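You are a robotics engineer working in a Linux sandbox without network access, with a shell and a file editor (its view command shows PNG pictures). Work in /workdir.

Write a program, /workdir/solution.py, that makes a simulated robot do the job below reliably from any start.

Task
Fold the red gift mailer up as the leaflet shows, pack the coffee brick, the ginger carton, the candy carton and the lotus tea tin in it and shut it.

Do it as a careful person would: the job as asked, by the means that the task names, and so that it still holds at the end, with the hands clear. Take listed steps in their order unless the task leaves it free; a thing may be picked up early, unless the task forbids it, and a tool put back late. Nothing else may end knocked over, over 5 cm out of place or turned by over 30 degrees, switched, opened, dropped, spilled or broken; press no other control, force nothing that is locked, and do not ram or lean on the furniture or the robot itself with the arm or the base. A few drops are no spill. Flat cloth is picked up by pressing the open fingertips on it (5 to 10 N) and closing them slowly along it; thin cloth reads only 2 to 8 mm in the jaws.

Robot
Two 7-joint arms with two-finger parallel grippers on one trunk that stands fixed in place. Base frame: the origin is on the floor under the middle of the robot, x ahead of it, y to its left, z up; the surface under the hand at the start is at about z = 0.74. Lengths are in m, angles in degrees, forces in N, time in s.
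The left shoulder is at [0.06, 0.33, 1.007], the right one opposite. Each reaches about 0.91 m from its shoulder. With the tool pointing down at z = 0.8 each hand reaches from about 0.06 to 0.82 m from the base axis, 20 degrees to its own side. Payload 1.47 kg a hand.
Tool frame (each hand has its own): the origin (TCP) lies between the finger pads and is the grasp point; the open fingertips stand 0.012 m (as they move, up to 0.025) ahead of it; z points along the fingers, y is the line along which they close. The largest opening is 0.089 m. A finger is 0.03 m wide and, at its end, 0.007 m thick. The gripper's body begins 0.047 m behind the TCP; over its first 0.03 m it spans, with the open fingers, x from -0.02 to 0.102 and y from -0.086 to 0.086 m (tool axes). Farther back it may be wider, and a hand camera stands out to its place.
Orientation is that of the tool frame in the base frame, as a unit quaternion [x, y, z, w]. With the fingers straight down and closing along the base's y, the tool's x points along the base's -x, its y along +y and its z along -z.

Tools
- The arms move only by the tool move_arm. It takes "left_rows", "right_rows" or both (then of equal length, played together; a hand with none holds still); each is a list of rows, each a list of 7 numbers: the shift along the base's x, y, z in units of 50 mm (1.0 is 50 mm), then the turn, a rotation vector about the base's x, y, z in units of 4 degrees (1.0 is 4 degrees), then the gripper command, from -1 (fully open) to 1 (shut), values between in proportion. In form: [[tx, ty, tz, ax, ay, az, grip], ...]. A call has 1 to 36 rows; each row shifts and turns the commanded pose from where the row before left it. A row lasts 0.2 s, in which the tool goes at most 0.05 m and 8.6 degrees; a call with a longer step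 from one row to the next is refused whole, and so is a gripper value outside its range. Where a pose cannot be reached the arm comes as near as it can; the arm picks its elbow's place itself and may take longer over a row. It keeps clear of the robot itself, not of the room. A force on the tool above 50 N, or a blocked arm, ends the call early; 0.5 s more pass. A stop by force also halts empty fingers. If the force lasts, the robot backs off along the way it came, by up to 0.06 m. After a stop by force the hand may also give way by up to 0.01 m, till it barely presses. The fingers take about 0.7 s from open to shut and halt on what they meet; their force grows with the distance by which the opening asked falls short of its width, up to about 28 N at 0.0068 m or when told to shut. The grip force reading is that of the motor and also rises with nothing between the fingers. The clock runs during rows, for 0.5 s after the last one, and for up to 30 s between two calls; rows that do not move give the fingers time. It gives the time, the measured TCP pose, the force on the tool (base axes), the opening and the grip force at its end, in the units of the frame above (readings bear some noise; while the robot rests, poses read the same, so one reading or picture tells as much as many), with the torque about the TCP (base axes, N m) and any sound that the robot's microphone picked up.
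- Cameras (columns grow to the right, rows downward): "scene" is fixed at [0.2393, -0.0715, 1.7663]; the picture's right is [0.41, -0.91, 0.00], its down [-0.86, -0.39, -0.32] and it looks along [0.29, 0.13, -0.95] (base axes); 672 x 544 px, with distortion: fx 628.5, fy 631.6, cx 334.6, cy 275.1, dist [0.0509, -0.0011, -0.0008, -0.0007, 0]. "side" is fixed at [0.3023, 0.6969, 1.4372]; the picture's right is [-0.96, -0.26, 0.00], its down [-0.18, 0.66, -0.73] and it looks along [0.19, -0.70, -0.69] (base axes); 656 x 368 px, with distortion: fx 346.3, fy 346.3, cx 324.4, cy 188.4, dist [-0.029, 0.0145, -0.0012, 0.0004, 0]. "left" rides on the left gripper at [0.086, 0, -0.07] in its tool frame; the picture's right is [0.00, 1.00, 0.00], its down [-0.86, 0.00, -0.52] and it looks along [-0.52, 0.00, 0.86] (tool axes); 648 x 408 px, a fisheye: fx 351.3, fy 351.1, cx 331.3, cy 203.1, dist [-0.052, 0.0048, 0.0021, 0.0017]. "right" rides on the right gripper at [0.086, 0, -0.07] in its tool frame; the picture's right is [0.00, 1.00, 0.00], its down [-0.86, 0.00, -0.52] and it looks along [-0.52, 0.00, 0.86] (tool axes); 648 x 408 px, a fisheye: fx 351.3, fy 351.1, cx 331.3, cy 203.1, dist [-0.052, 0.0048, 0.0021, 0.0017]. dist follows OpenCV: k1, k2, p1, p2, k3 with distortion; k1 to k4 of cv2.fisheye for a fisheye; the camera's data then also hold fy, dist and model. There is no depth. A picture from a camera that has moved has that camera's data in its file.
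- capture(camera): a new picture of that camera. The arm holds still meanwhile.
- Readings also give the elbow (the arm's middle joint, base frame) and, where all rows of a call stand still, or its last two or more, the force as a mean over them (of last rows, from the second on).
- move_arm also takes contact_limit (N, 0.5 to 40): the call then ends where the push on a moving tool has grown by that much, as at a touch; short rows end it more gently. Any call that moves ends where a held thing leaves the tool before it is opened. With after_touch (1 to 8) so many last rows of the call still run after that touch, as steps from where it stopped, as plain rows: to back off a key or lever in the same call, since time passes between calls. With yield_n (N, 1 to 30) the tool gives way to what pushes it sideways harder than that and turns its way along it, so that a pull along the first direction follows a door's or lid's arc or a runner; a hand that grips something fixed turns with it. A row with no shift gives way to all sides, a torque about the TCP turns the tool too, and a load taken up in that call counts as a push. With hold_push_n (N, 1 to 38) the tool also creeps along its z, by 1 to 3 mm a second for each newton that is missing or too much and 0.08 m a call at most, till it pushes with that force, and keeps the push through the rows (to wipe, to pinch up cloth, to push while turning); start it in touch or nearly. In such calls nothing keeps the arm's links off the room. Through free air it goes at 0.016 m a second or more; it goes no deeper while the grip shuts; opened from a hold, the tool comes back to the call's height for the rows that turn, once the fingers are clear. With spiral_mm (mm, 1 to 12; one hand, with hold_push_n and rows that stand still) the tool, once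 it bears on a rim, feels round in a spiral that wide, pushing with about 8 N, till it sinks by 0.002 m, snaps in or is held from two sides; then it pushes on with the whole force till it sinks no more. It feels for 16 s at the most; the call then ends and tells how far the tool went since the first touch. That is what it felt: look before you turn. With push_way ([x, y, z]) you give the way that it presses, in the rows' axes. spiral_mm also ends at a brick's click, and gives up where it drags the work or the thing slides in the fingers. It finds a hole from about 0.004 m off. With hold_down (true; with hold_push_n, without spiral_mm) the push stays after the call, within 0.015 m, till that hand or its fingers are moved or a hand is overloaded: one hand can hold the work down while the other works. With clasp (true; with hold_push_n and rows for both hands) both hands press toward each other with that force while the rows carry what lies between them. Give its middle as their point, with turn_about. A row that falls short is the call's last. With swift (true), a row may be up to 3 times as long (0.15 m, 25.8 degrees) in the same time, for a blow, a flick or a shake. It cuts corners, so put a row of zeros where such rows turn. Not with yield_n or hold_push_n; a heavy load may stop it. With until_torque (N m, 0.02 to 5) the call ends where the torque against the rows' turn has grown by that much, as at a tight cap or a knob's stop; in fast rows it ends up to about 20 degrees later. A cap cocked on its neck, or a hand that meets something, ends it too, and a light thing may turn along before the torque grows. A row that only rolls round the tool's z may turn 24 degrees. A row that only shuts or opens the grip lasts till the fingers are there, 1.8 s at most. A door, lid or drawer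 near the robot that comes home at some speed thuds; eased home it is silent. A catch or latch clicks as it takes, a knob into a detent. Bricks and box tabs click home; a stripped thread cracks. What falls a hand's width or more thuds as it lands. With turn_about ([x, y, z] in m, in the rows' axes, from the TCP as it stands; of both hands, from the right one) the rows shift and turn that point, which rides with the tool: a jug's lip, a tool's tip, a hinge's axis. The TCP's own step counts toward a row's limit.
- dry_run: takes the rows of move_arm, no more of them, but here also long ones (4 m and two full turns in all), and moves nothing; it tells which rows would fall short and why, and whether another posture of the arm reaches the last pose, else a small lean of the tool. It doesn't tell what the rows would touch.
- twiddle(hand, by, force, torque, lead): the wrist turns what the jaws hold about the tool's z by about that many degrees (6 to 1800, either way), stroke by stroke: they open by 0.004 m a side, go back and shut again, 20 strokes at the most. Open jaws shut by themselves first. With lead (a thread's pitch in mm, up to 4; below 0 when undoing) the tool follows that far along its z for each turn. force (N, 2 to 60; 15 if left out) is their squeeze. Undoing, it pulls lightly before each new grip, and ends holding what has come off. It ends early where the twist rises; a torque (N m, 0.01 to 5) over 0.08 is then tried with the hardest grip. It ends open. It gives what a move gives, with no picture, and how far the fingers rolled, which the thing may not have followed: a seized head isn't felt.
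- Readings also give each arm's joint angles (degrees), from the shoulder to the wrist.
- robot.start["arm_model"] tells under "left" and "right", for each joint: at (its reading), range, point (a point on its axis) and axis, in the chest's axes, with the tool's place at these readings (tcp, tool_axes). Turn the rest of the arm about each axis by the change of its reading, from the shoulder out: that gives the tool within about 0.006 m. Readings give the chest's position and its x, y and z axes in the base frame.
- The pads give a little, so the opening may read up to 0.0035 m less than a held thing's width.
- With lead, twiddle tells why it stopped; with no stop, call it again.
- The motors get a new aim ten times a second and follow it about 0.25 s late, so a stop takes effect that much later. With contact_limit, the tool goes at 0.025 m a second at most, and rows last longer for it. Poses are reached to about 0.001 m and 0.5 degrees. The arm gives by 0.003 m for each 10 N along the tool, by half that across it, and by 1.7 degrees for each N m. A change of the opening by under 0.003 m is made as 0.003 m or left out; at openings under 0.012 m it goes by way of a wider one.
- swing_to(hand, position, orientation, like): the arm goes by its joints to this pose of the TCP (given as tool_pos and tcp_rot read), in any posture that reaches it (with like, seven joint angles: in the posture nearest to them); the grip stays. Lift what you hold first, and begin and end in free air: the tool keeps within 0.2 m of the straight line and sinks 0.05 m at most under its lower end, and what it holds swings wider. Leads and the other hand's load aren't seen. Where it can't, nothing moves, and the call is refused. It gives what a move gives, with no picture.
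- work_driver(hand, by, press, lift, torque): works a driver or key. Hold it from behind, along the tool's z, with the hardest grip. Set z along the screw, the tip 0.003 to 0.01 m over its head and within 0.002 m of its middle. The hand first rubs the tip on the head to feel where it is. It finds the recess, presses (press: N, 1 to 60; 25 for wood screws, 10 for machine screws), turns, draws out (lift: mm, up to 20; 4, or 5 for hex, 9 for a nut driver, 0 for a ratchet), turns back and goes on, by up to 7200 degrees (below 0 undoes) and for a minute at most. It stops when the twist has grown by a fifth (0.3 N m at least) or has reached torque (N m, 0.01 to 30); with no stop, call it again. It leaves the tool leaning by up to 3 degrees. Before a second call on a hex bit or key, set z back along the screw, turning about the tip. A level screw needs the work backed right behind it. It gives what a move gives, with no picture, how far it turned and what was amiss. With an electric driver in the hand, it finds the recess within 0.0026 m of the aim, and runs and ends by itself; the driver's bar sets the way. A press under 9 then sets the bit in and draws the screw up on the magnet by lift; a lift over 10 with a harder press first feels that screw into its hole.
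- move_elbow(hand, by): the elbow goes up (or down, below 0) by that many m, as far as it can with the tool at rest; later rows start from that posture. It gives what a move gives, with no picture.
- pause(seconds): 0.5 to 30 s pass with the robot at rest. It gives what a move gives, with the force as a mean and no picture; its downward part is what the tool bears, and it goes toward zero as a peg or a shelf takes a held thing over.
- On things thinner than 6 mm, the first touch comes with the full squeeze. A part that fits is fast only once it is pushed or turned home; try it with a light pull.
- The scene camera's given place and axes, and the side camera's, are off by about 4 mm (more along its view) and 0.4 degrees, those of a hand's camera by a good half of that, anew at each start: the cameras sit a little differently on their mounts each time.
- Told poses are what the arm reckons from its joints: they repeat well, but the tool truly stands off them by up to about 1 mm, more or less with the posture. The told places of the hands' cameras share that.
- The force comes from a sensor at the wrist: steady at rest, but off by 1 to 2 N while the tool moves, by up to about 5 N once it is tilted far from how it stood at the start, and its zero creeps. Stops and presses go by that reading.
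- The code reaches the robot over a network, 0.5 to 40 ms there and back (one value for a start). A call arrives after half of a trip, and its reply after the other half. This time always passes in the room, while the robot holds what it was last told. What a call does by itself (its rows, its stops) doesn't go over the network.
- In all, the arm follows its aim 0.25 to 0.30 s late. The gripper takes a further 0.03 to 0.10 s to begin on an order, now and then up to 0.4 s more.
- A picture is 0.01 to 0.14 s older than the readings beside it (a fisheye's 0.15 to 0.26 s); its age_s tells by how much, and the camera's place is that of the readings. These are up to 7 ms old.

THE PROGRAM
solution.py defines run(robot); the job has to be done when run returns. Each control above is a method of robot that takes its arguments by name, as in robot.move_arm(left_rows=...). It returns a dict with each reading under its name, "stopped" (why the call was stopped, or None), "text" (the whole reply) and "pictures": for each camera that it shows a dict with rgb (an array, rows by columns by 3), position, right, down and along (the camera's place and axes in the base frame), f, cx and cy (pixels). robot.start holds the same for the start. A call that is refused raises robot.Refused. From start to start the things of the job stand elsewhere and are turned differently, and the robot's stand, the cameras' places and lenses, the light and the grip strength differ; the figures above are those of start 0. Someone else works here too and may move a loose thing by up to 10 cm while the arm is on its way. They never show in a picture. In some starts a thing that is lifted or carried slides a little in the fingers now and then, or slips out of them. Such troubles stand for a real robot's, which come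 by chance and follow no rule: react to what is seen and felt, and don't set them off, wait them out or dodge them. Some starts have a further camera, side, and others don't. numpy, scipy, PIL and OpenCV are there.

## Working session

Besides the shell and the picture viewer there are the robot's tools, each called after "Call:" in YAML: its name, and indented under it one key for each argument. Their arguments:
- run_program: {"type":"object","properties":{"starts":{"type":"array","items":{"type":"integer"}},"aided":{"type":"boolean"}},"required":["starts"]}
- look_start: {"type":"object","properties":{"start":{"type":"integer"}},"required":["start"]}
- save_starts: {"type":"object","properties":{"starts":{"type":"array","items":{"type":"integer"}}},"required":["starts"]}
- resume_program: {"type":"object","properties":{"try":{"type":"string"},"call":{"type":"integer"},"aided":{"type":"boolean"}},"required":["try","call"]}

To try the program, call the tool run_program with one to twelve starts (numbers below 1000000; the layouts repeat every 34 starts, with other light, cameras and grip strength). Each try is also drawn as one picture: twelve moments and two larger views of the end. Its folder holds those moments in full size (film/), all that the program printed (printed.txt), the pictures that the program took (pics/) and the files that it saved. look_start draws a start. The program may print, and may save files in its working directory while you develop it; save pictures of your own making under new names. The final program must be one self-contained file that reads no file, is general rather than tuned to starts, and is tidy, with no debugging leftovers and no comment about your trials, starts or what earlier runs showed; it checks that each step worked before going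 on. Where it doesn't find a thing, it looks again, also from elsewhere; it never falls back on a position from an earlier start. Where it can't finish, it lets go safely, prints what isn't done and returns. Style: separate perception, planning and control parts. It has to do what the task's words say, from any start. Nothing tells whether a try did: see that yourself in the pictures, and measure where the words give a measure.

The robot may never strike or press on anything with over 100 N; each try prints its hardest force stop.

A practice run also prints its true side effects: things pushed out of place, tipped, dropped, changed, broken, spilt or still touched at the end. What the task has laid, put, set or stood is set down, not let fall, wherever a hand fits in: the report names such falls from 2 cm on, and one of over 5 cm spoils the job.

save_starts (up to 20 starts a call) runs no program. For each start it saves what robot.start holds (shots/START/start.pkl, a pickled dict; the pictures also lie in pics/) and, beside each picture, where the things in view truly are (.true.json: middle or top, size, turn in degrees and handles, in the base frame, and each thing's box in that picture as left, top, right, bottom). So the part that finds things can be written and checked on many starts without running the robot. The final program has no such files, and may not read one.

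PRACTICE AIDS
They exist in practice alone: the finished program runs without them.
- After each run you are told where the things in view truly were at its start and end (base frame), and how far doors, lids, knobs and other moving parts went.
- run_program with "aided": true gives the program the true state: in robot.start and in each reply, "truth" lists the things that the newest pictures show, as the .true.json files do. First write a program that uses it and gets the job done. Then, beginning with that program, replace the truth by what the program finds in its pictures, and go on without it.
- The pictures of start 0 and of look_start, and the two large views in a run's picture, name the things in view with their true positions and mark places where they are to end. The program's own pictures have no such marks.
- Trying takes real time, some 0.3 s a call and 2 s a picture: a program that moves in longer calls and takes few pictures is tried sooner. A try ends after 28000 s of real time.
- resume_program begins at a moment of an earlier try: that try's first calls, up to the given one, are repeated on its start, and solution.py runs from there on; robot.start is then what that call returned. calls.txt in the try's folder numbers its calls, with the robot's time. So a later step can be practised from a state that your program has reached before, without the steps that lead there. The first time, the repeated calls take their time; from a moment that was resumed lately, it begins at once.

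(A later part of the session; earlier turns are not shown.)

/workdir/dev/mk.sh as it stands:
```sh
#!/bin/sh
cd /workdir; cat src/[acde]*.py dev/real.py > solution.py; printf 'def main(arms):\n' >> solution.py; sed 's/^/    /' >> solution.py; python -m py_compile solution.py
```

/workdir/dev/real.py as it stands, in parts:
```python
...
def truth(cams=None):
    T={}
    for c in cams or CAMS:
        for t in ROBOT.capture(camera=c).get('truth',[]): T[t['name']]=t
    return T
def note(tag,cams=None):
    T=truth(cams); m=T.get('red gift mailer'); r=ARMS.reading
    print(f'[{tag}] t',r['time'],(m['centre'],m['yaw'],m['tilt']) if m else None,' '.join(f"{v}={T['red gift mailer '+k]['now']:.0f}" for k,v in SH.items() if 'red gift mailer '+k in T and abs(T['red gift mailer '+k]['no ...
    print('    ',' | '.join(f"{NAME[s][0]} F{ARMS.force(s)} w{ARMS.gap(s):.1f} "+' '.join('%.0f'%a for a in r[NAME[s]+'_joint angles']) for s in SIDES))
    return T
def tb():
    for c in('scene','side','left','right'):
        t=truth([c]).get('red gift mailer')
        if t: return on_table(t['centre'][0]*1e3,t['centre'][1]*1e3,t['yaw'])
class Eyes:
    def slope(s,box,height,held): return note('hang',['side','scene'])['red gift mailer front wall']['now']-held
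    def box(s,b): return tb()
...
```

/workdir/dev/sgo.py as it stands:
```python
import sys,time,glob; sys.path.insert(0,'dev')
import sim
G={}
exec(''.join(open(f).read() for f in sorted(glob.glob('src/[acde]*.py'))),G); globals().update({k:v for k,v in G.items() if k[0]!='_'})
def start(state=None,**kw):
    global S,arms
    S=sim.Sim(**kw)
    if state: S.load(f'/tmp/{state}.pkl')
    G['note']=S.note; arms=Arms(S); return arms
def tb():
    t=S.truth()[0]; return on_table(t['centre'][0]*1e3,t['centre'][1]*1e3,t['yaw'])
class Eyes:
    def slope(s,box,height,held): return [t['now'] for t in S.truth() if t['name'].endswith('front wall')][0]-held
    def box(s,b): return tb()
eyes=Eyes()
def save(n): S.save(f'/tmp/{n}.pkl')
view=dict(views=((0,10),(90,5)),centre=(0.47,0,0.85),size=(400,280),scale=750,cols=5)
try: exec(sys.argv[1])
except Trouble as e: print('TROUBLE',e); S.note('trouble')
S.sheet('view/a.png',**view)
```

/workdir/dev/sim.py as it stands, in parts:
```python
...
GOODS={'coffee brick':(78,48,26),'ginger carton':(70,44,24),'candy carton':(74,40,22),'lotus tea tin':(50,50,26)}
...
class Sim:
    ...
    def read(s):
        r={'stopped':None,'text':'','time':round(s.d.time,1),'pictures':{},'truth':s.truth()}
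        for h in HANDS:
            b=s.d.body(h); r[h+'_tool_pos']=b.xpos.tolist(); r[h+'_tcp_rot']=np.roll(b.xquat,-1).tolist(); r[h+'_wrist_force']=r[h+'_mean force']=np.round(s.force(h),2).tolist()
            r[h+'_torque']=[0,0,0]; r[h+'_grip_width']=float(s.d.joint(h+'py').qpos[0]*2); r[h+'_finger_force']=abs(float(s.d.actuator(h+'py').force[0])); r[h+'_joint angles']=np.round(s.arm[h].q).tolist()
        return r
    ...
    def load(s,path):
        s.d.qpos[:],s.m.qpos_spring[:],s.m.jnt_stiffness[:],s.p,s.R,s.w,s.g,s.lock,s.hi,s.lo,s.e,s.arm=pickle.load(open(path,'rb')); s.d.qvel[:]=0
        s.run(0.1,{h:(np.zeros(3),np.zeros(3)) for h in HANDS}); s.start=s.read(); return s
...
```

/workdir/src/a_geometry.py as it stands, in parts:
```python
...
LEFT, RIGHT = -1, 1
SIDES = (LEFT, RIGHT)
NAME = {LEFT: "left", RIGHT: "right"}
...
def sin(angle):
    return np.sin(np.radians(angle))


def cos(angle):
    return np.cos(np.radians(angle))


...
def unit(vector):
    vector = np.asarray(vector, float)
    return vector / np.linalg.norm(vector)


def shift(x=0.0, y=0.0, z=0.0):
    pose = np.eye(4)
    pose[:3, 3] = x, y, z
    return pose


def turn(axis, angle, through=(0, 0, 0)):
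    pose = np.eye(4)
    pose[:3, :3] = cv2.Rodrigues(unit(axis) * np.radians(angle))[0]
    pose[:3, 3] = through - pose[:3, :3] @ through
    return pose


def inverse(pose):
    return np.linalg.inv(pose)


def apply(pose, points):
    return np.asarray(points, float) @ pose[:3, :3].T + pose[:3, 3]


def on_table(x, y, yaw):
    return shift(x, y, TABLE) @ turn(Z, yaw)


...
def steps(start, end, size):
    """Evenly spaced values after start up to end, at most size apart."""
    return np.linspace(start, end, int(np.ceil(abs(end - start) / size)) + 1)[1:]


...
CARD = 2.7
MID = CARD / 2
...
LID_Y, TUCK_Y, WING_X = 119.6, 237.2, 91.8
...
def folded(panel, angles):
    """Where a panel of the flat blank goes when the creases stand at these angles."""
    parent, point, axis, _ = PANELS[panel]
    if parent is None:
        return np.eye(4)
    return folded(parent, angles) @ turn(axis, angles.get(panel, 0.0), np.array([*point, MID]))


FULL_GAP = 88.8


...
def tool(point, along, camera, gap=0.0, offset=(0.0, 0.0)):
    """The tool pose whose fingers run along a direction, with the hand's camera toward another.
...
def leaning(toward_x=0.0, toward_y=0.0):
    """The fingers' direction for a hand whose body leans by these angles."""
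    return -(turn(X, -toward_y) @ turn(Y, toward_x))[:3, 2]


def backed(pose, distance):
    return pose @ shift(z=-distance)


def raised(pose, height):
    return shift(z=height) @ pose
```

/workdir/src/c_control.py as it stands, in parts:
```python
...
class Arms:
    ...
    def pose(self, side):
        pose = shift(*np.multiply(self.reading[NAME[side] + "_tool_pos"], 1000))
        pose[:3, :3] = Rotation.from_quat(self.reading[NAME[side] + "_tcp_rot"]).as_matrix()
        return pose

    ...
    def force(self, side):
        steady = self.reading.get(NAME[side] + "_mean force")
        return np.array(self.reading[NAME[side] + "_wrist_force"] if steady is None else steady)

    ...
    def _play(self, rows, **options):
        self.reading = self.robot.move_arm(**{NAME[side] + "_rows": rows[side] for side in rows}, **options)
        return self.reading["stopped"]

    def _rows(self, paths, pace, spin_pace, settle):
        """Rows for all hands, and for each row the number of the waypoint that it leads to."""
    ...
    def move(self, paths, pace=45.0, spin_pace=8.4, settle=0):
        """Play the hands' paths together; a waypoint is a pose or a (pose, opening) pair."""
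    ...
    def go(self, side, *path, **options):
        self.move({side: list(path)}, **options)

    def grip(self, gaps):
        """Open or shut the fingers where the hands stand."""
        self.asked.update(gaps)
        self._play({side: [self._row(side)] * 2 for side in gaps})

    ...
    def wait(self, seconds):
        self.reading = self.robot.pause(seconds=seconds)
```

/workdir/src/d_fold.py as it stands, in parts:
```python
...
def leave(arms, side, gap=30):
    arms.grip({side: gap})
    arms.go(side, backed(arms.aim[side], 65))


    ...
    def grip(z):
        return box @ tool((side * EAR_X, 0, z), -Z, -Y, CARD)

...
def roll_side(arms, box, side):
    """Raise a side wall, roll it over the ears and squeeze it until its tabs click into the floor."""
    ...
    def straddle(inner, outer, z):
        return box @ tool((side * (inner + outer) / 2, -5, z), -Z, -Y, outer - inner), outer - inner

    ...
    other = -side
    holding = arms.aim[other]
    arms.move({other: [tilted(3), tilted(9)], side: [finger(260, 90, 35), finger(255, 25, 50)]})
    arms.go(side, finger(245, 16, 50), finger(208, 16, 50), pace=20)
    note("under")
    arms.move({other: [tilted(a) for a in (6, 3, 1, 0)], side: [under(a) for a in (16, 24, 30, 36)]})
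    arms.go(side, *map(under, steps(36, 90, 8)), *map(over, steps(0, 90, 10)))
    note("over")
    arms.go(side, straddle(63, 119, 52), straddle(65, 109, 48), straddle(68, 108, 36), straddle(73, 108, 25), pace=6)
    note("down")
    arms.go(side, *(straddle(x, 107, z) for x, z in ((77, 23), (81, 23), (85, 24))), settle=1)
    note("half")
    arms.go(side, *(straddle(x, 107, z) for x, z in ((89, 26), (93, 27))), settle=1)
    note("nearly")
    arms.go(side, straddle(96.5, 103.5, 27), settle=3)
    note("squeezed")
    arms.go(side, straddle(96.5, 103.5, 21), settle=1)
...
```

Call:
resume_program:
  try: "041_start0"
  call: 137
  aided: true

```text
start 0: the program ran to its end; ended at 204 s after 18 calls; force stops 0; side effects: tet box left front ear is still touched; tet box left back ear is still touched; picture: runs/042_start0/film.png
truly, at the start (base frame, m): red gift mailer middle [0.429, 0.037, 0.741], turned -93.0 degrees; coffee brick middle [0.416, 0.361, 0.753], turned -22.0 degrees; red gift mailer inside top [0.433, 0.037, 0.743], turned -93.0 degrees; ginger carton middle [0.571, 0.282, 0.752], turned -132.0 degrees; candy carton middle [0.409, -0.353, 0.751], turned 60.0 degrees; lotus tea tin middle [0.6, -0.232, 0.753], turned 126.0 degrees; red gift mailer right inner wall middle [0.419, -0.161, 0.741], turned to 0.0 degrees (shut 90.0, open 0.0); red gift mailer right wall top middle [0.421, -0.129, 0.741], turned to 0.0 degrees (shut 90.0, open 0.0); red gift mailer right outer wall middle [0.422, -0.096, 0.741], turned to -0.0 degrees (shut 90.0, open 0.0); red gift mailer right front ear middle [0.334, -0.086, 0.741], turned to -0.0 degrees (shut 90.0, open 0.0); red gift mailer right back ear middle [0.511, -0.094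, 0.741], turned to 0.0 degrees (shut 90.0, open 0.0); red gift mailer left wall top middle [0.437, 0.202, 0.741], turned to 0.0 degrees (shut 90.0, open 0.0); red gift mailer left inner wall middle [0.438, 0.235, 0.741], turned to 0.0 degrees (shut 90.0, open 0.0); red gift mailer left outer wall middle [0.435, 0.17, 0.741], turned to -0.0 degrees (shut 90.0, open 0.0); red gift mailer left front ear middle [0.346, 0.168, 0.741], turned to -0.0 degrees (shut 90.0, open 0.0); red gift mailer left back ear middle [0.524, 0.159, 0.741], turned to 0.0 degrees (shut 90.0, open 0.0)
truly, at the end (base frame, m): red gift mailer middle [0.495, 0.004, 0.742], turned -90.0 degrees; coffee brick middle [0.416, 0.361, 0.753], turned -22.0 degrees; red gift mailer inside top [0.499, 0.004, 0.743], turned -90.0 degrees; ginger carton middle [0.571, 0.282, 0.752], turned -132.0 degrees; candy carton middle [0.409, -0.353, 0.751], turned 60.0 degrees; lotus tea tin middle [0.591, -0.233, 0.753], turned 126.0 degrees; red gift mailer right inner wall middle [0.495, -0.093, 0.773], turned to 103.8 degrees (shut 90.0, open 0.0); red gift mailer right outer wall middle [0.495, -0.1, 0.771], turned to 89.7 degrees (shut 90.0, open 0.0); red gift mailer right wall top middle [0.495, -0.097, 0.801], turned to 75.3 degrees (shut 90.0, open 0.0); red gift mailer right front ear middle [0.459, -0.097, 0.772], turned to 89.5 degrees (shut 90.0, open 0.0); red gift mailer left back ear middle [0.529, 0.104, 0.77], turned to 89.2 degrees (shut 90.0, open 0.0); red gift mailer left front ear middle [0.459, 0.104, 0.772], turned to 89.1 degrees (shut 90.0, open 0.0); red gift mailer right back ear middle [0.529, -0.096, 0.77], turned to 89.5 degrees (shut 90.0, open 0.0); red gift mailer left outer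 wall middle [0.494, 0.137, 0.742], turned to 0.8 degrees (shut 90.0, open 0.0); red gift mailer left wall top middle [0.494, 0.169, 0.742], turned to 0.2 degrees (shut 90.0, open 0.0); red gift mailer left inner wall middle [0.494, 0.202, 0.743], turned to 0.0 degrees (shut 90.0, open 0.0)
truly, parts that move: red gift mailer right inner wall turns from 90 (shut) to 0 (open) degrees: 0 at the start, 0 to 110.5 on the way, 103.8 at the end; red gift mailer right wall top turns from 90 (shut) to 0 (open) degrees: 0 at the start, 0 to 97.9 on the way, 75.3 at the end; red gift mailer right outer wall turns from 90 (shut) to 0 (open) degrees: -0 at the start, -0 to 90 on the way, 89.7 at the end; red gift mailer right front ear turns from 90 (shut) to 0 (open) degrees: -0 at the start, -0 to 89.6 on the way, 89.5 at the end; red gift mailer right back ear turns from 90 (shut) to 0 (open) degrees: 0 at the start, 0 to 89.6 on the way, 89.5 at the end; red gift mailer left wall top turns from 90 (shut) to 0 (open) degrees: 0 at the start, 0 to 0.2 on the way, 0.2 at the end; red gift mailer left inner wall turns from 90 (shut) to 0 (open) degrees: 0 at the start, 0 to 0 on the way, 0 at the end; red gift mailer left outer wall turns from 90 (shut) to 0 (open) degrees: -0 at the start, -0 to 7.9 on the way, 0.8 at the end
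[low] t 195.2 ([0.495, 0.004, 0.742], -90.0, 0) Ro=89 Rt=86 Ri=75 rf=89 lf=89 rb=90 lb=89
     l F[ 0.2 -0.2  0.1] w3.2 140 -65 -103 118 -72 68 -108 | r F[0.6 0.4 1.1] w33.6 144 -57 -108 118 -66 61 -109
[a] t 196.5 ([0.495, 0.002, 0.743], -90.0, 0) Ro=89 Rt=77 Ri=93 rf=89 lf=88 rb=90 lb=88
     l F[-0.1 -2.6 -0.1] w3.2 140 -65 -102 118 -72 68 -109 | r F[0.1 2.9 0.1] w19.5 144 -57 -107 118 -65 61 -110
   >> 197.5 stopped in row 3 (right hand): the held thing left the tool; the commanded pose is now the measured one
[b] t 198.7 ([0.495, 0.003, 0.742], -90.0, 0) Ro=90 Rt=70 Ri=109 rf=90 lf=89 rb=90 lb=89
     l F[ 0.  -0.6 -0.2] w3.2 140 -65 -102 118 -72 68 -108 | r F[ 0.2  0.7 -0.3] w11.5 143 -56 -107 119 -65 61 -110
[c] t 200.0 ([0.495, 0.003, 0.742], -90.0, 0) Ro=90 Rt=70 Ri=110 rf=90 lf=89 rb=90 lb=89
     l F[ 0.1 -1.9  0.3] w3.2 140 -65 -102 118 -72 68 -109 | r F[0.1 1.9 0.1] w9.1 143 -56 -107 119 -65 62 -110
[d] t 201.7 ([0.495, 0.001, 0.742], -90.0, 0) Ro=90 Rt=70 Ri=110 rf=90 lf=88 rb=90 lb=88
     l F[-0.1 -3.1  2.8] w3.2 140 -65 -102 118 -72 68 -109 | r F[0.4 3.5 0. ] w11.2 139 -58 -106 121 -66 58 -111
[e] t 202.9 ([0.495, 0.003, 0.742], -90.0, 0) Ro=90 Rt=74 Ri=106 rf=90 lf=89 rb=90 lb=89
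     l F[ 0.3 -0.7  0.3] w3.2 140 -65 -102 118 -72 68 -108 | r F[-1.4  0.9  3.5] w9.1 143 -57 -107 119 -65 61 -110
[end] t 204.0 ([0.495, 0.004, 0.742], -90.0, 0) Ro=90 Rt=75 Ri=104 rf=90 lf=89 rb=90 lb=89
     l F[0.1 0.  0.1] w3.2 140 -65 -102 118 -72 68 -108 | r F[ 0.2 -0.1 -0. ] w27.5 143 -57 -107 119 -65 61 -110
```

```bash
cd /workdir; tail -5 runs/042_start0/calls.txt; dev/mk.sh <<'EOF'
arms.asked[LEFT]=0
box=tb(); side=RIGHT
def tip(z,x=98,y=-5): return box @ tool((side * x, y, z), -Z, -Y, 0)
arms.go(side,(tip(80,100),27)); arms.grip({side:0}); arms.go(side,tip(66))
for z in 62,59,56,53,50:
    arms.go(side,tip(z),pace=3,settle=2); note('p%d'%z)
arms.go(side,tip(90)); note('off',['side','scene','right'])
leave(arms,LEFT); arms.go(LEFT,box@tool((-200,-40,180),-Z,-Y)); arms.go(RIGHT,box@tool((200,-40,180),-Z,-Y))
note('end',['side','scene','right'])
arms.wait(10)
note('end',['side','scene'])
EOF
```

```text
151 202.9 s capture
152 204.0 s move_arm
153 204.0 s capture
154 204.0 s capture
155 204.1 s capture
```

Call:
resume_program:
  try: "042_start0"
  call: 152
  aided: true

```text
start 0: the program ran to its end; ended at 229 s after 28 calls; force stops 0; side effects: none; picture: runs/043_start0/film.png
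truly, at the start (base frame, m): red gift mailer middle [0.429, 0.037, 0.741], turned -93.0 degrees; coffee brick middle [0.416, 0.361, 0.753], turned -22.0 degrees; red gift mailer inside top [0.433, 0.037, 0.743], turned -93.0 degrees; ginger carton middle [0.571, 0.282, 0.752], turned -132.0 degrees; candy carton middle [0.409, -0.353, 0.751], turned 60.0 degrees; lotus tea tin middle [0.6, -0.232, 0.753], turned 126.0 degrees; red gift mailer right inner wall middle [0.419, -0.161, 0.741], turned to 0.0 degrees (shut 90.0, open 0.0); red gift mailer right wall top middle [0.421, -0.129, 0.741], turned to 0.0 degrees (shut 90.0, open 0.0); red gift mailer right outer wall middle [0.422, -0.096, 0.741], turned to -0.0 degrees (shut 90.0, open 0.0); red gift mailer right front ear middle [0.334, -0.086, 0.741], turned to -0.0 degrees (shut 90.0, open 0.0); red gift mailer right back ear middle [0.511, -0.094, 0.741], turned to 0.0 degrees (shut 90.0, open 0.0); red gift mailer left wall top middle [0.437, 0.202, 0.741], turned to 0.0 degrees (shut 90.0, open 0.0); red gift mailer left inner wall middle [0.438, 0.235, 0.741], turned to 0.0 degrees (shut 90.0, open 0.0); red gift mailer left outer wall middle [0.435, 0.17, 0.741], turned to -0.0 degrees (shut 90.0, open 0.0); red gift mailer left front ear middle [0.346, 0.168, 0.741], turned to -0.0 degrees (shut 90.0, open 0.0); red gift mailer left back ear middle [0.524, 0.159, 0.741], turned to 0.0 degrees (shut 90.0, open 0.0)
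truly, at the end (base frame, m): red gift mailer middle [0.494, 0.004, 0.741], turned -90.0 degrees; coffee brick middle [0.416, 0.361, 0.753], turned -22.0 degrees; red gift mailer inside top [0.498, 0.004, 0.743], turned -90.0 degrees; ginger carton middle [0.571, 0.282, 0.752], turned -132.0 degrees; candy carton middle [0.409, -0.353, 0.751], turned 60.0 degrees; lotus tea tin middle [0.591, -0.233, 0.753], turned 126.0 degrees; red gift mailer right lid wing middle [0.567, -0.11, 0.86], turned to 1.1 degrees (shut 90.0, open 0.0); red gift mailer left lid wing middle [0.568, 0.118, 0.859], turned to 0.0 degrees (shut 90.0, open 0.0); red gift mailer right wall top middle [0.494, -0.096, 0.8], turned to 90.8 degrees (shut 90.0, open 0.0); red gift mailer left front ear middle [0.459, 0.105, 0.771], turned to 87.8 degrees (shut 90.0, open 0.0); red gift mailer right front ear middle [0.459, -0.096, 0.771], turned to 89.5 degrees (shut 90.0, open 0.0); red gift mailer right outer wall middle [0.494, -0.099, 0.771], turned to 89.5 degrees (shut 90.0, open 0.0); red gift mailer left inner wall middle [0.495, 0.202, 0.743], turned to 0.0 degrees (shut 90.0, open 0.0); red gift mailer right inner wall middle [0.494, -0.092, 0.771], turned to 88.5 degrees (shut 90.0, open 0.0); red gift mailer left wall top middle [0.495, 0.17, 0.742], turned to 0.2 degrees (shut 90.0, open 0.0); red gift mailer left back ear middle [0.529, 0.105, 0.77], turned to 87.0 degrees (shut 90.0, open 0.0)
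truly, parts that move: red gift mailer right inner wall turns from 90 (shut) to 0 (open) degrees: 0 at the start, 0 to 110.5 on the way, 88.5 at the end; red gift mailer right wall top turns from 90 (shut) to 0 (open) degrees: 0 at the start, 0 to 91.9 on the way, 90.8 at the end; red gift mailer right outer wall turns from 90 (shut) to 0 (open) degrees: -0 at the start, -0 to 90.5 on the way, 89.5 at the end; red gift mailer right front ear turns from 90 (shut) to 0 (open) degrees: -0 at the start, -0 to 90.2 on the way, 89.5 at the end; red gift mailer right back ear turns from 90 (shut) to 0 (open) degrees: 0 at the start, 0 to 0 on the way, 0 at the end; red gift mailer left wall top turns from 90 (shut) to 0 (open) degrees: 0 at the start, 0 to 0.2 on the way, 0.2 at the end; red gift mailer left inner wall turns from 90 (shut) to 0 (open) degrees: 0 at the start, 0 to 0 on the way, 0 at the end; red gift mailer left outer wall turns from 90 (shut) to 0 (open) degrees: -0 at the start, -0 to 0.8 on the way, 0.8 at the end
   >> 208.2 heard: click, click
[p62] t 208.2 ([0.494, 0.004, 0.741], -90.0, 0) Ro=90 Rt=80 Ri=99 rf=90 lf=90 lb=90
     l F[ 0.2  0.  -0.1] w2.9 140 -65 -102 118 -72 68 -108 | r F[-0.2 -0.7  3.3] w0.0 140 -53 -100 118 -59 66 -112
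[p59] t 209.4 ([0.494, 0.004, 0.741], -90.0, 0) Ro=90 Rt=80 Ri=99 rf=90 lf=90 lb=90
     l F[ 0.4 -0.1 -0.1] w2.9 140 -65 -103 118 -72 68 -108 | r F[ 0.2 -0.7  7.6] w0.0 140 -53 -100 118 -60 66 -112
[p56] t 210.5 ([0.494, 0.004, 0.741], -90.0, 0) Ro=90 Rt=84 Ri=96 rf=90 lf=90 lb=90
     l F[ 0.8  0.  -0.1] w2.9 140 -65 -103 118 -72 68 -108 | r F[-1.8 -3.3 13.6] w0.0 140 -53 -100 118 -60 66 -112
[p53] t 211.7 ([0.494, 0.004, 0.741], -90.0, 0) Ro=90 Rt=87 Ri=93 rf=90 lf=90 lb=90
     l F[ 1.1  0.  -0.1] w2.9 140 -65 -103 118 -72 68 -108 | r F[-3.6 -3.6 18. ] w0.0 140 -53 -100 118 -60 66 -112
[p50] t 212.8 ([0.494, 0.004, 0.741], -90.0, 0) Ro=90 Rt=92 Ri=88 rf=90 lf=90 lb=90
     l F[ 1.4  0.1 -0.1] w2.9 140 -65 -103 118 -72 68 -108 | r F[-5.3 -5.6 23.9] w0.0 140 -53 -100 118 -60 66 -112
[off] t 213.7 ([0.494, 0.004, 0.742], -90.0, 0) Ro=90 Rt=91 Ri=88 rf=90 lf=90 lb=90
     l F[-0.4  0.4  0.1] w2.9 140 -65 -102 118 -72 68 -108 | r F[0.1 0.  0. ] w0.0 138 -51 -96 118 -57 68 -113
[end] t 218.7 ([0.494, 0.004, 0.741], -90.0, 0) Ro=90 Rt=91 Ri=88 rf=90 lf=88 lb=87
     l F[-0.2  0.5 -0.2] w30.1 110 -58 -71 126 -54 85 -120 | r F[0.1 0.2 0. ] w0.0 109 -50 -72 126 -48 79 -123
[end] t 229.3 ([0.494, 0.004, 0.741], -90.0, 0) Ro=90 Rt=91 Ri=88 rf=90 lf=88 lb=87
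     l F[ 0.1  0.3 -0.2] w30.1 110 -58 -71 126 -54 85 -120 | r F[0.2 0.  0. ] w0.0 109 -50 -73 126 -48 79 -123
```

```bash
cd /workdir; grep -n "213\.[0-9] s" runs/043_start0/calls.txt; python - <<'EOF'
s=open('src/d_fold.py').read()
a=s.index("    arms.go(side, straddle(63, 119, 52)")
s=s[:a]+'''    arms.go(side, straddle(63, 119, 52), straddle(65, 109, 48), straddle(68, 108, 36), straddle(73, 108, 20), straddle(76, 108, 6), pace=8)
    note("down")
    arms.go(side, *(straddle(*place) for place in ((80, 106, 6), (84, 105.5, 6), (88, 105, 7), (92, 105, 8))), settle=1)
    note("nearly")
    arms.go(side, straddle(100, 100, 8), settle=3)
    note("squeezed")
    arms.go(side, straddle(86, 114, 8), settle=1)
    arms.go(side, straddle(86, 114, 78))
    note("rolled")


def seat_side(arms, box, side):
    """Press on a rolled wall's top until its tabs are home."""
    def tip(z):
        return box @ tool((side * 99, -5, z), -Z, -Y), 0

    arms.go(side, tip(78), tip(70), settle=2)
    free, z = arms.force(side), 62
    while (arms.force(side) - free)[2] < 22 and z > 44:
        z -= 3
        arms.go(side, tip(z), pace=4, settle=1)
    note("seated %d" % z)
    arms.go(side, tip(78))


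def take_side(arms, box, side):
    """Pinch a finished side wall from above."""
    def grip(z):
        return box @ tool((side * 100, -5, z), -Z, -Y, 9)

    arms.go(side, (grip(78), 30), settle=1)
    arms.go(side, grip(32), pace=25)
    arms.grip({side: 0})
'''
open('src/d_fold.py','w').write(s)
EOF
dev/mk.sh <<'EOF'
arms.asked[LEFT]=0
box=tb(); take_side(arms,box,RIGHT); leave(arms,LEFT); note('held',['side','scene']); roll_side(arms,box,LEFT); seat_side(arms,box,LEFT)
leave(arms,RIGHT); arms.move({s:[box@tool((s*220,-40,200),-Z,-Y)] for s in SIDES})
note('end',['side','scene','right','left'])
EOF
```

```text
167:167 213.7 s move_arm
168:168 213.7 s capture
169:169 213.7 s capture
170:170 213.8 s capture
```

Call:
resume_program:
  try: "043_start0"
  call: 167
  aided: true

```text
start 0: the program ran to its end; ended at 245 s after 37 calls; force stops 0; side effects: none; picture: runs/044_start0/film.png
truly, at the start (base frame, m): red gift mailer middle [0.429, 0.037, 0.741], turned -93.0 degrees; coffee brick middle [0.416, 0.361, 0.753], turned -22.0 degrees; red gift mailer inside top [0.433, 0.037, 0.743], turned -93.0 degrees; ginger carton middle [0.571, 0.282, 0.752], turned -132.0 degrees; candy carton middle [0.409, -0.353, 0.751], turned 60.0 degrees; lotus tea tin middle [0.6, -0.232, 0.753], turned 126.0 degrees; red gift mailer right inner wall middle [0.419, -0.161, 0.741], turned to 0.0 degrees (shut 90.0, open 0.0); red gift mailer right wall top middle [0.421, -0.129, 0.741], turned to 0.0 degrees (shut 90.0, open 0.0); red gift mailer right outer wall middle [0.422, -0.096, 0.741], turned to -0.0 degrees (shut 90.0, open 0.0); red gift mailer right front ear middle [0.334, -0.086, 0.741], turned to -0.0 degrees (shut 90.0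, open 0.0); red gift mailer right back ear middle [0.511, -0.094, 0.741], turned to 0.0 degrees (shut 90.0, open 0.0); red gift mailer left wall top middle [0.437, 0.202, 0.741], turned to 0.0 degrees (shut 90.0, open 0.0); red gift mailer left inner wall middle [0.438, 0.235, 0.741], turned to 0.0 degrees (shut 90.0, open 0.0); red gift mailer left outer wall middle [0.435, 0.17, 0.741], turned to -0.0 degrees (shut 90.0, open 0.0); red gift mailer left front ear middle [0.346, 0.168, 0.741], turned to -0.0 degrees (shut 90.0, open 0.0); red gift mailer left back ear middle [0.524, 0.159, 0.741], turned to 0.0 degrees (shut 90.0, open 0.0)
truly, at the end (base frame, m): red gift mailer middle [0.495, 0.003, 0.741], turned -90.0 degrees; coffee brick middle [0.416, 0.361, 0.753], turned -22.0 degrees; red gift mailer inside top [0.499, 0.003, 0.743], turned -90.0 degrees; ginger carton middle [0.571, 0.282, 0.752], turned -132.0 degrees; candy carton middle [0.409, -0.353, 0.751], turned 60.0 degrees; lotus tea tin middle [0.591, -0.233, 0.753], turned 126.0 degrees; red gift mailer right lid wing middle [0.568, -0.11, 0.86], turned to 1.1 degrees (shut 90.0, open 0.0); red gift mailer left lid wing middle [0.568, 0.117, 0.859], turned to 0.0 degrees (shut 90.0, open 0.0); red gift mailer right wall top middle [0.495, -0.097, 0.801], turned to 89.0 degrees (shut 90.0, open 0.0); red gift mailer left wall top middle [0.495, 0.104, 0.801], turned to 89.9 degrees (shut 90.0, open 0.0); red gift mailer right outer wall middle [0.495, -0.1, 0.771], turned to 89.5 degrees (shut 90.0, open 0.0); red gift mailer left outer wall middle [0.495, 0.107, 0.771], turned to 89.5 degrees (shut 90.0, open 0.0); red gift mailer right inner wall middle [0.495, -0.093, 0.772], turned to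 90.3 degrees (shut 90.0, open 0.0); red gift mailer left inner wall middle [0.495, 0.1, 0.771], turned to 89.4 degrees (shut 90.0, open 0.0); red gift mailer right back ear middle [0.529, -0.097, 0.77], turned to 89.5 degrees (shut 90.0, open 0.0); red gift mailer left back ear middle [0.529, 0.104, 0.77], turned to 89.5 degrees (shut 90.0, open 0.0)
truly, parts that move: red gift mailer right inner wall turns from 90 (shut) to 0 (open) degrees: 0 at the start, 0 to 103.8 on the way, 90.3 at the end; red gift mailer right wall top turns from 90 (shut) to 0 (open) degrees: 0 at the start, 0 to 91.9 on the way, 89 at the end; red gift mailer right outer wall turns from 90 (shut) to 0 (open) degrees: -0 at the start, -0 to 90.5 on the way, 89.5 at the end; red gift mailer right front ear turns from 90 (shut) to 0 (open) degrees: -0 at the start, -0 to 90.2 on the way, 89.5 at the end; red gift mailer right back ear turns from 90 (shut) to 0 (open) degrees: 0 at the start, 0 to 90.1 on the way, 89.5 at the end; red gift mailer left wall top turns from 90 (shut) to 0 (open) degrees: 0 at the start, 0 to 98.2 on the way, 89.9 at the end; red gift mailer left inner wall turns from 90 (shut) to 0 (open) degrees: 0 at the start, 0 to 109.9 on the way, 89.4 at the end; red gift mailer left outer wall turns from 90 (shut) to 0 (open) degrees: -0 at the start, -0 to 90.5 on the way, 89.5 at the end
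[held] t 219.4 ([0.494, 0.003, 0.742], -90.0, 0) Ro=90 Rt=90 Ri=90 rf=90 lf=88 rb=90 lb=87
     l F[ 0.5  0.3 -0.1] w30.1 137 -60 -95 117 -65 73 -111 | r F[0.4 0.3 0. ] w9.6 142 -55 -104 119 -62 64 -111
[under] t 222.5 ([0.495, 0.001, 0.756], -90.0, 8) F=87 Ro=90 Rt=90 Ri=90 rf=90 rb=90
     l F[0.  0.3 0. ] w0.0 90 -98 -104 130 -62 55 -154 | r F[0.2 0.4 0. ] w9.6 133 -58 -102 123 -64 56 -114
[over] t 227.6 ([0.495, 0.004, 0.742], -90.0, 0) Ro=90 Rt=90 Ri=90 Lo=90 Lt=80 Li=12 rf=90 lf=90 rb=90 lb=90
     l F[0.8 0.  1.9] w56.8 138 -61 -96 118 -66 72 -109 | r F[0.2 0.7 0.1] w9.6 142 -55 -104 119 -62 64 -111
[down] t 230.0 ([0.495, 0.004, 0.742], -90.0, 0) Ro=90 Rt=90 Ri=90 Lo=89 Lt=98 Li=62 rf=90 lf=90 rb=90 lb=90
     l F[ 0.5 -1.6  1.9] w32.0 141 -64 -102 119 -72 68 -107 | r F[ 0.4  0.7 -0.1] w9.6 142 -55 -104 119 -62 64 -111
[nearly] t 231.5 ([0.495, 0.005, 0.742], -90.0, 0) Ro=90 Rt=90 Ri=90 Lo=90 Lt=71 Li=104 rf=90 lf=90 rb=90 lb=90
     l F[-0.2 -3.5  0.1] w14.7 140 -64 -102 119 -72 67 -108 | r F[0.4 3.4 0.1] w9.6 142 -55 -104 119 -62 63 -111
[squeezed] t 232.9 ([0.495, 0.004, 0.742], -90.0, 0) Ro=90 Rt=90 Ri=90 Lo=90 Lt=70 Li=110 rf=90 lf=90 rb=90 lb=90
     l F[-0.  -2.8  0.4] w9.1 139 -64 -102 119 -72 67 -108 | r F[0.3 2.7 0.1] w9.6 142 -55 -104 119 -62 63 -111
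[rolled] t 235.0 ([0.495, 0.003, 0.742], -90.0, 0) Ro=90 Rt=90 Ri=90 Lo=90 Lt=77 Li=103 rf=90 lf=90 rb=90
     l F[0.1 0.3 0.3] w28.5 136 -59 -93 118 -64 73 -110 | r F[ 0.2 -0.2  0.1] w9.6 142 -55 -104 119 -62 64 -111
   >> 237.7 heard: click, click
[seated 50] t 240.5 ([0.495, 0.003, 0.742], -90.0, 0) Ro=90 Rt=90 Ri=90 Lo=90 Lt=90 Li=89 rf=90 lf=90 rb=90 lb=90
     l F[-5.3  5.3 23.2] w0.0 137 -60 -96 119 -65 71 -110 | r F[ 1.4 -1.   0. ] w9.6 142 -55 -104 119 -62 64 -110
[end] t 244.7 ([0.495, 0.003, 0.741], -90.0, 0) Ro=90 Rt=89 Ri=90 Lo=90 Lt=90 Li=89 rf=90 lf=90 rb=90 lb=90
     l F[-0.2  0.3 -0.2] w0.0 107 -60 -68 126 -53 88 -122 | r F[0.1 0.  0. ] w29.6 105 -52 -69 126 -48 82 -125
```

View /workdir/runs/044_start0/film.png

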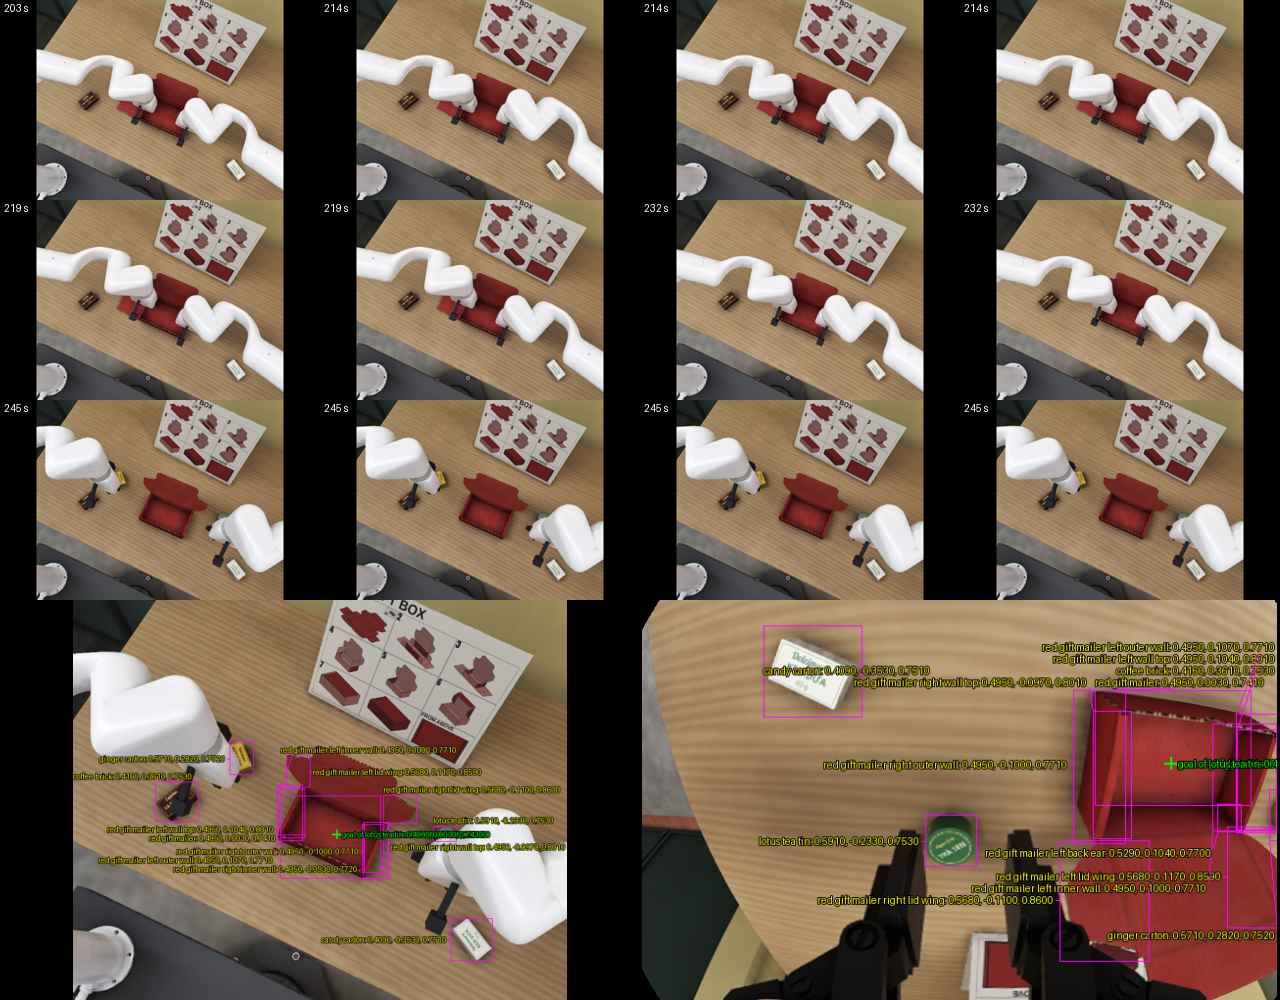

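```bash
cd /workdir; tail -6 runs/044_start0/calls.txt; python - <<'EOF'
import json,glob
for f in sorted(glob.glob('shots/0/pics/*scene.true.json')+glob.glob('shots/0/*scene.true.json')):
    T=json.load(open(f))
    for t in (T if isinstance(T,list) else T.get('things',T)):
        print({k:v for k,v in t.items() if k not in('box',)}) if isinstance(t,dict) and ('wall' not in t['name'] and 'ear' not in t['name']) else None
EOF
```

```text
199 243.3 s move_arm
200 244.7 s move_arm
201 244.7 s capture
202 244.7 s capture
203 244.7 s capture
204 244.7 s capture
{'name': 'red gift mailer', 'centre': [0.429, 0.037, 0.741], 'size': [0.206, 0.121, 0.003], 'yaw': -93.0, 'tilt': 0, 'foot_top_z': [0.74, 0.743]}
{'name': 'coffee brick', 'centre': [0.416, 0.361, 0.753], 'size': [0.078, 0.048, 0.026], 'yaw': -22.0, 'tilt': 0, 'foot_top_z': [0.74, 0.766]}
{'name': 'red gift mailer inside', 'top': [0.433, 0.037, 0.743], 'size': [0.162, 0.094], 'yaw': -93.0}
{'name': 'ginger carton', 'centre': [0.571, 0.282, 0.752], 'size': [0.07, 0.044, 0.024], 'yaw': -132.0, 'tilt': 0, 'foot_top_z': [0.74, 0.764]}
{'name': 'candy carton', 'centre': [0.409, -0.353, 0.751], 'size': [0.074, 0.04, 0.022], 'yaw': 60.0, 'tilt': 0, 'foot_top_z': [0.74, 0.762]}
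{'name': 'lotus tea tin', 'centre': [0.6, -0.232, 0.753], 'size': [0.05, 0.05, 0.026], 'yaw': 126.0, 'tilt': 0, 'foot_top_z': [0.74, 0.766]}
```

```bash
cd /workdir; cat > src/e_pack.py <<'EOF'


# ======================================================================================
# Planning: packing
# ======================================================================================

# Where each of the goods goes on the mailer's floor, in packing order, and whether the fingers take it by its ends.
SLOTS = {
    "coffee brick": ((-34.5, -25.0), True),
    "candy carton": ((47.0, -17.5), False),
    "ginger carton": ((38.5, 30.5), True),
    "lotus tea tin": ((-48.0, 29.0), True),
}
GRIP_HEIGHT = 12.0


def grip_width(name):
    return GOODS[name][0 if SLOTS[name][1] else 1]


def grip_on(name, side):
    """The tool pose on one of the goods, in the frame that lies on the table under it."""
    if SLOTS[name][1]:
        return tool((0, 0, GRIP_HEIGHT), leaning(0, -12), -Y, grip_width(name))
    return tool((0, 0, GRIP_HEIGHT), -Z, -side * X, grip_width(name))


def handy(place, name, side):
    """Of the frames that describe one of the goods equally well, the one that suits the wrist."""
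    best = unit((-0.4, side, 0))
    choices = [place @ turn(Z, angle) for angle in (0, 180)]
    if name == "lotus tea tin":
        choices = [on_table(*place[:2, 3], -90)]
    return max(choices, key=lambda frame: (frame @ grip_on(name, side))[:3, 0] @ best)


def pick(arms, name, place, side):
    width = grip_width(name)
    grip = handy(place, name, side) @ grip_on(name, side)
    arms.go(side, (raised(grip, 60), min(FULL_GAP, width + 30)))
    arms.go(side, grip, pace=20)
    arms.grip({side: width - 9})
    note("gripped " + name, [NAME[side]])
    arms.go(side, raised(grip, 85))


def put(arms, box, name, side):
    grip = box @ shift(*SLOTS[name][0], CARD) @ grip_on(name, side)
    arms.go(side, raised(grip, 75))
    arms.go(side, raised(grip, 32), pace=20)
    note("over " + name, [NAME[side]])
    fell = arms.feel(side, raised(grip, -4), 3)
    print("set down at", apply(inverse(grip), arms.pose(side)[:3, 3]), arms.force(side))
    arms.grip({side: grip_width(name) + 6})
    note("put " + name, [NAME[side]])
    arms.go(side, raised(grip, 30), pace=15)
    arms.go(side, raised(grip, 95))
EOF
cat > src/f_lid.py <<'EOF'


# ======================================================================================
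# Planning: shutting the lid
# ======================================================================================

BACK = 89.0


def on_flap(box, flap, pinch, **angles):
    names = {"back": BACK, "lid": angles["lid"], flap: angles.get("flap", 0.0)}
    return box @ folded(flap, names) @ pinch


def on_wing(box, side, lid, wing=0.0):
    pinch = tool((side * (WING_X + 22), LID_Y + 62, MID), (-side * sin(40), -cos(40), 0), -side * X, CARD)
    return on_flap(box, ("wing", side), pinch, lid=lid, flap=wing)


def on_tuck(box, side, lid, tuck=0.0):
    pinch = tool((side * 45, TUCK_Y + 22, MID), (-side * sin(40), -cos(40), 0), -side * X, CARD)
    return on_flap(box, "tuck", pinch, lid=lid, flap=tuck)


def pinch_flaps(arms, grips):
    arms.move({side: [(backed(grip, 65), 40)] for side, grip in grips.items()})
    arms.move({side: [grip] for side, grip in grips.items()}, pace=25)
    arms.grip({side: 0 for side in grips})


def bend_tuck(arms, box, lid, side):
    """Give the tuck flap a lasting bend while the other hand holds the lid by its wing."""
    other = -side
    pinch_flaps(arms, {other: on_wing(box, other, lid)})
    pinch_flaps(arms, {side: on_tuck(box, side, lid)})
    note("tuck pinched")
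    arms.go(side, *(on_tuck(box, side, lid, angle) for angle in steps(0, 112, 8)))
    arms.wait(4)
    note("tuck over")
    arms.go(side, *(on_tuck(box, side, lid, angle) for angle in steps(112, 64, 8)))
    leave(arms, side)
    note("tuck left")


def enter_wings(arms, box, lid, side):
    """Fold both wings in and tip the lid until they run inside the side walls."""
    arms.go(side, backed(on_wing(box, side, lid), 130))
    pinch_flaps(arms, {side: on_wing(box, side, lid)})
    note("wings pinched")
    arms.move({hand: [on_wing(box, hand, lid, angle) for angle in steps(0, 92, 8)] for hand in SIDES})
    note("wings in")
    arms.move({hand: [on_wing(box, hand, angle, 92) for angle in steps(lid, 47, 6)] for hand in SIDES})
    arms.wait(4)
    note("lid tipped", ['side', 'scene'])
    arms.grip({hand: 16 for hand in SIDES})
    note("wings let go", ['side', 'scene'])
    arms.move({hand: [backed(arms.aim[hand], 50), raised(backed(arms.aim[hand], 75), 60)] for hand in SIDES})
    note("wings left", ['side', 'scene'])


def close_lid(arms, box, side):
    """One hand presses the lid down while the other steers the tuck flap in behind the front wall."""
    def presser(lid, along=60.0, clear=0.0):
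        spot = apply(folded("lid", {"back": BACK, "lid": lid}), (other * 45, LID_Y + along, -clear))
        return box @ tool(spot, leaning(other * 20, np.interp(lid, (40, 80), (15, 0))), side * X, 0, (-15, 0)), 0

    def guide(lid, tuck, along=38.0, clear=0.0):
        spot = apply(folded("tuck", {"back": BACK, "lid": lid, "tuck": tuck}), (side * 35, TUCK_Y + along, -clear))
        return box @ tool(spot + (0, -6, 0), leaning(side * 10, -20), other * X, 0), 0

    other = -side
    arms.move({other: [presser(20, clear=70), presser(20, clear=10)], side: [(raised(guide(52, 50)[0], 70), 0)]})
    arms.go(other, *(presser(angle) for angle in steps(20, 53, 6)), pace=10)
    note("lid half", ['side', 'scene'])
    arms.go(side, *(guide(52, angle) for angle in steps(40, 112, 8)), pace=20)
    note("tuck pushed", ['side', 'scene'])
    arms.move({other: [presser(angle) for angle in (57, 61, 65, 69, 73, 77)],
               side: [guide(*place) for place in ((56, 112), (60, 111), (64, 110), (67, 109, 35), (70, 106, 30), (73, 103, 24))]})
    note("tuck in", ['side', 'scene'])
    arms.go(side, shift(*box[:3, :3] @ (0, -25, 5)) @ arms.aim[side], shift(*box[:3, :3] @ (side * 150, -25, 90)) @ arms.aim[side])
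    arms.go(other, *(presser(angle) for angle in steps(77, 95, 4)))
    note("pressed", ['side', 'scene'])
    arms.wait(4)
    arms.go(other, presser(90, clear=60))
    note("shut", ['side', 'scene'])
EOF
python - <<'EOF'
s=open('/workdir/src/a_geometry.py').read()
s=s.replace('''FULL_GAP = 88.8
''','''GOODS = {
    "coffee brick": (78.0, 48.0, 26.0),
    "ginger carton": (70.0, 44.0, 24.0),
    "candy carton": (74.0, 40.0, 22.0),
    "lotus tea tin": (50.0, 50.0, 26.0),
}

FULL_GAP = 88.8
''')
open('/workdir/src/a_geometry.py','w').write(s)
s=open('/workdir/src/c_control.py').read()
s=s.replace('''    def grip(self, gaps):''','''    def feel(self, side, goal, newtons):
        """Go straight toward a pose until the tool meets something; tells whether it did."""
        rows, _ = self._rows({side: [goal]}, 4.0, 8.4, 0)
        stopped = self._play(rows, contact_limit=newtons)
        if stopped:
            self.aim[side] = self.pose(side)
        return bool(stopped)

    def grip(self, gaps):''')
open('/workdir/src/c_control.py','w').write(s)
s=open('/workdir/dev/real.py').read()
s=s.replace("class Eyes:",'''def tg(name):
    for c in('scene','side','left','right'):
        t=truth([c]).get(name)
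        if t: return on_table(t['centre'][0]*1e3,t['centre'][1]*1e3,t['yaw'])
class Eyes:''')
open('/workdir/dev/real.py','w').write(s)
EOF
sed -i 's/\[acde\]/[acdef]/' dev/mk.sh dev/sgo.py
dev/mk.sh <<'EOF'
box=tb()
for name in SLOTS:
    place=tg(name); side=LEFT if place[1,3]>0 else RIGHT
    pick(arms,name,place,side); put(arms,box,name,side)
    arms.go(side,box@tool((side*220,-40,200),-Z,-Y)); box=tb()
T=note('end',['side','scene'])
for n in GOODS: print(n,apply(inverse(box),np.array(T[n]['centre'])*1e3),T[n]['yaw'],T[n]['tilt'])
EOF
```

```text
(no output)
```

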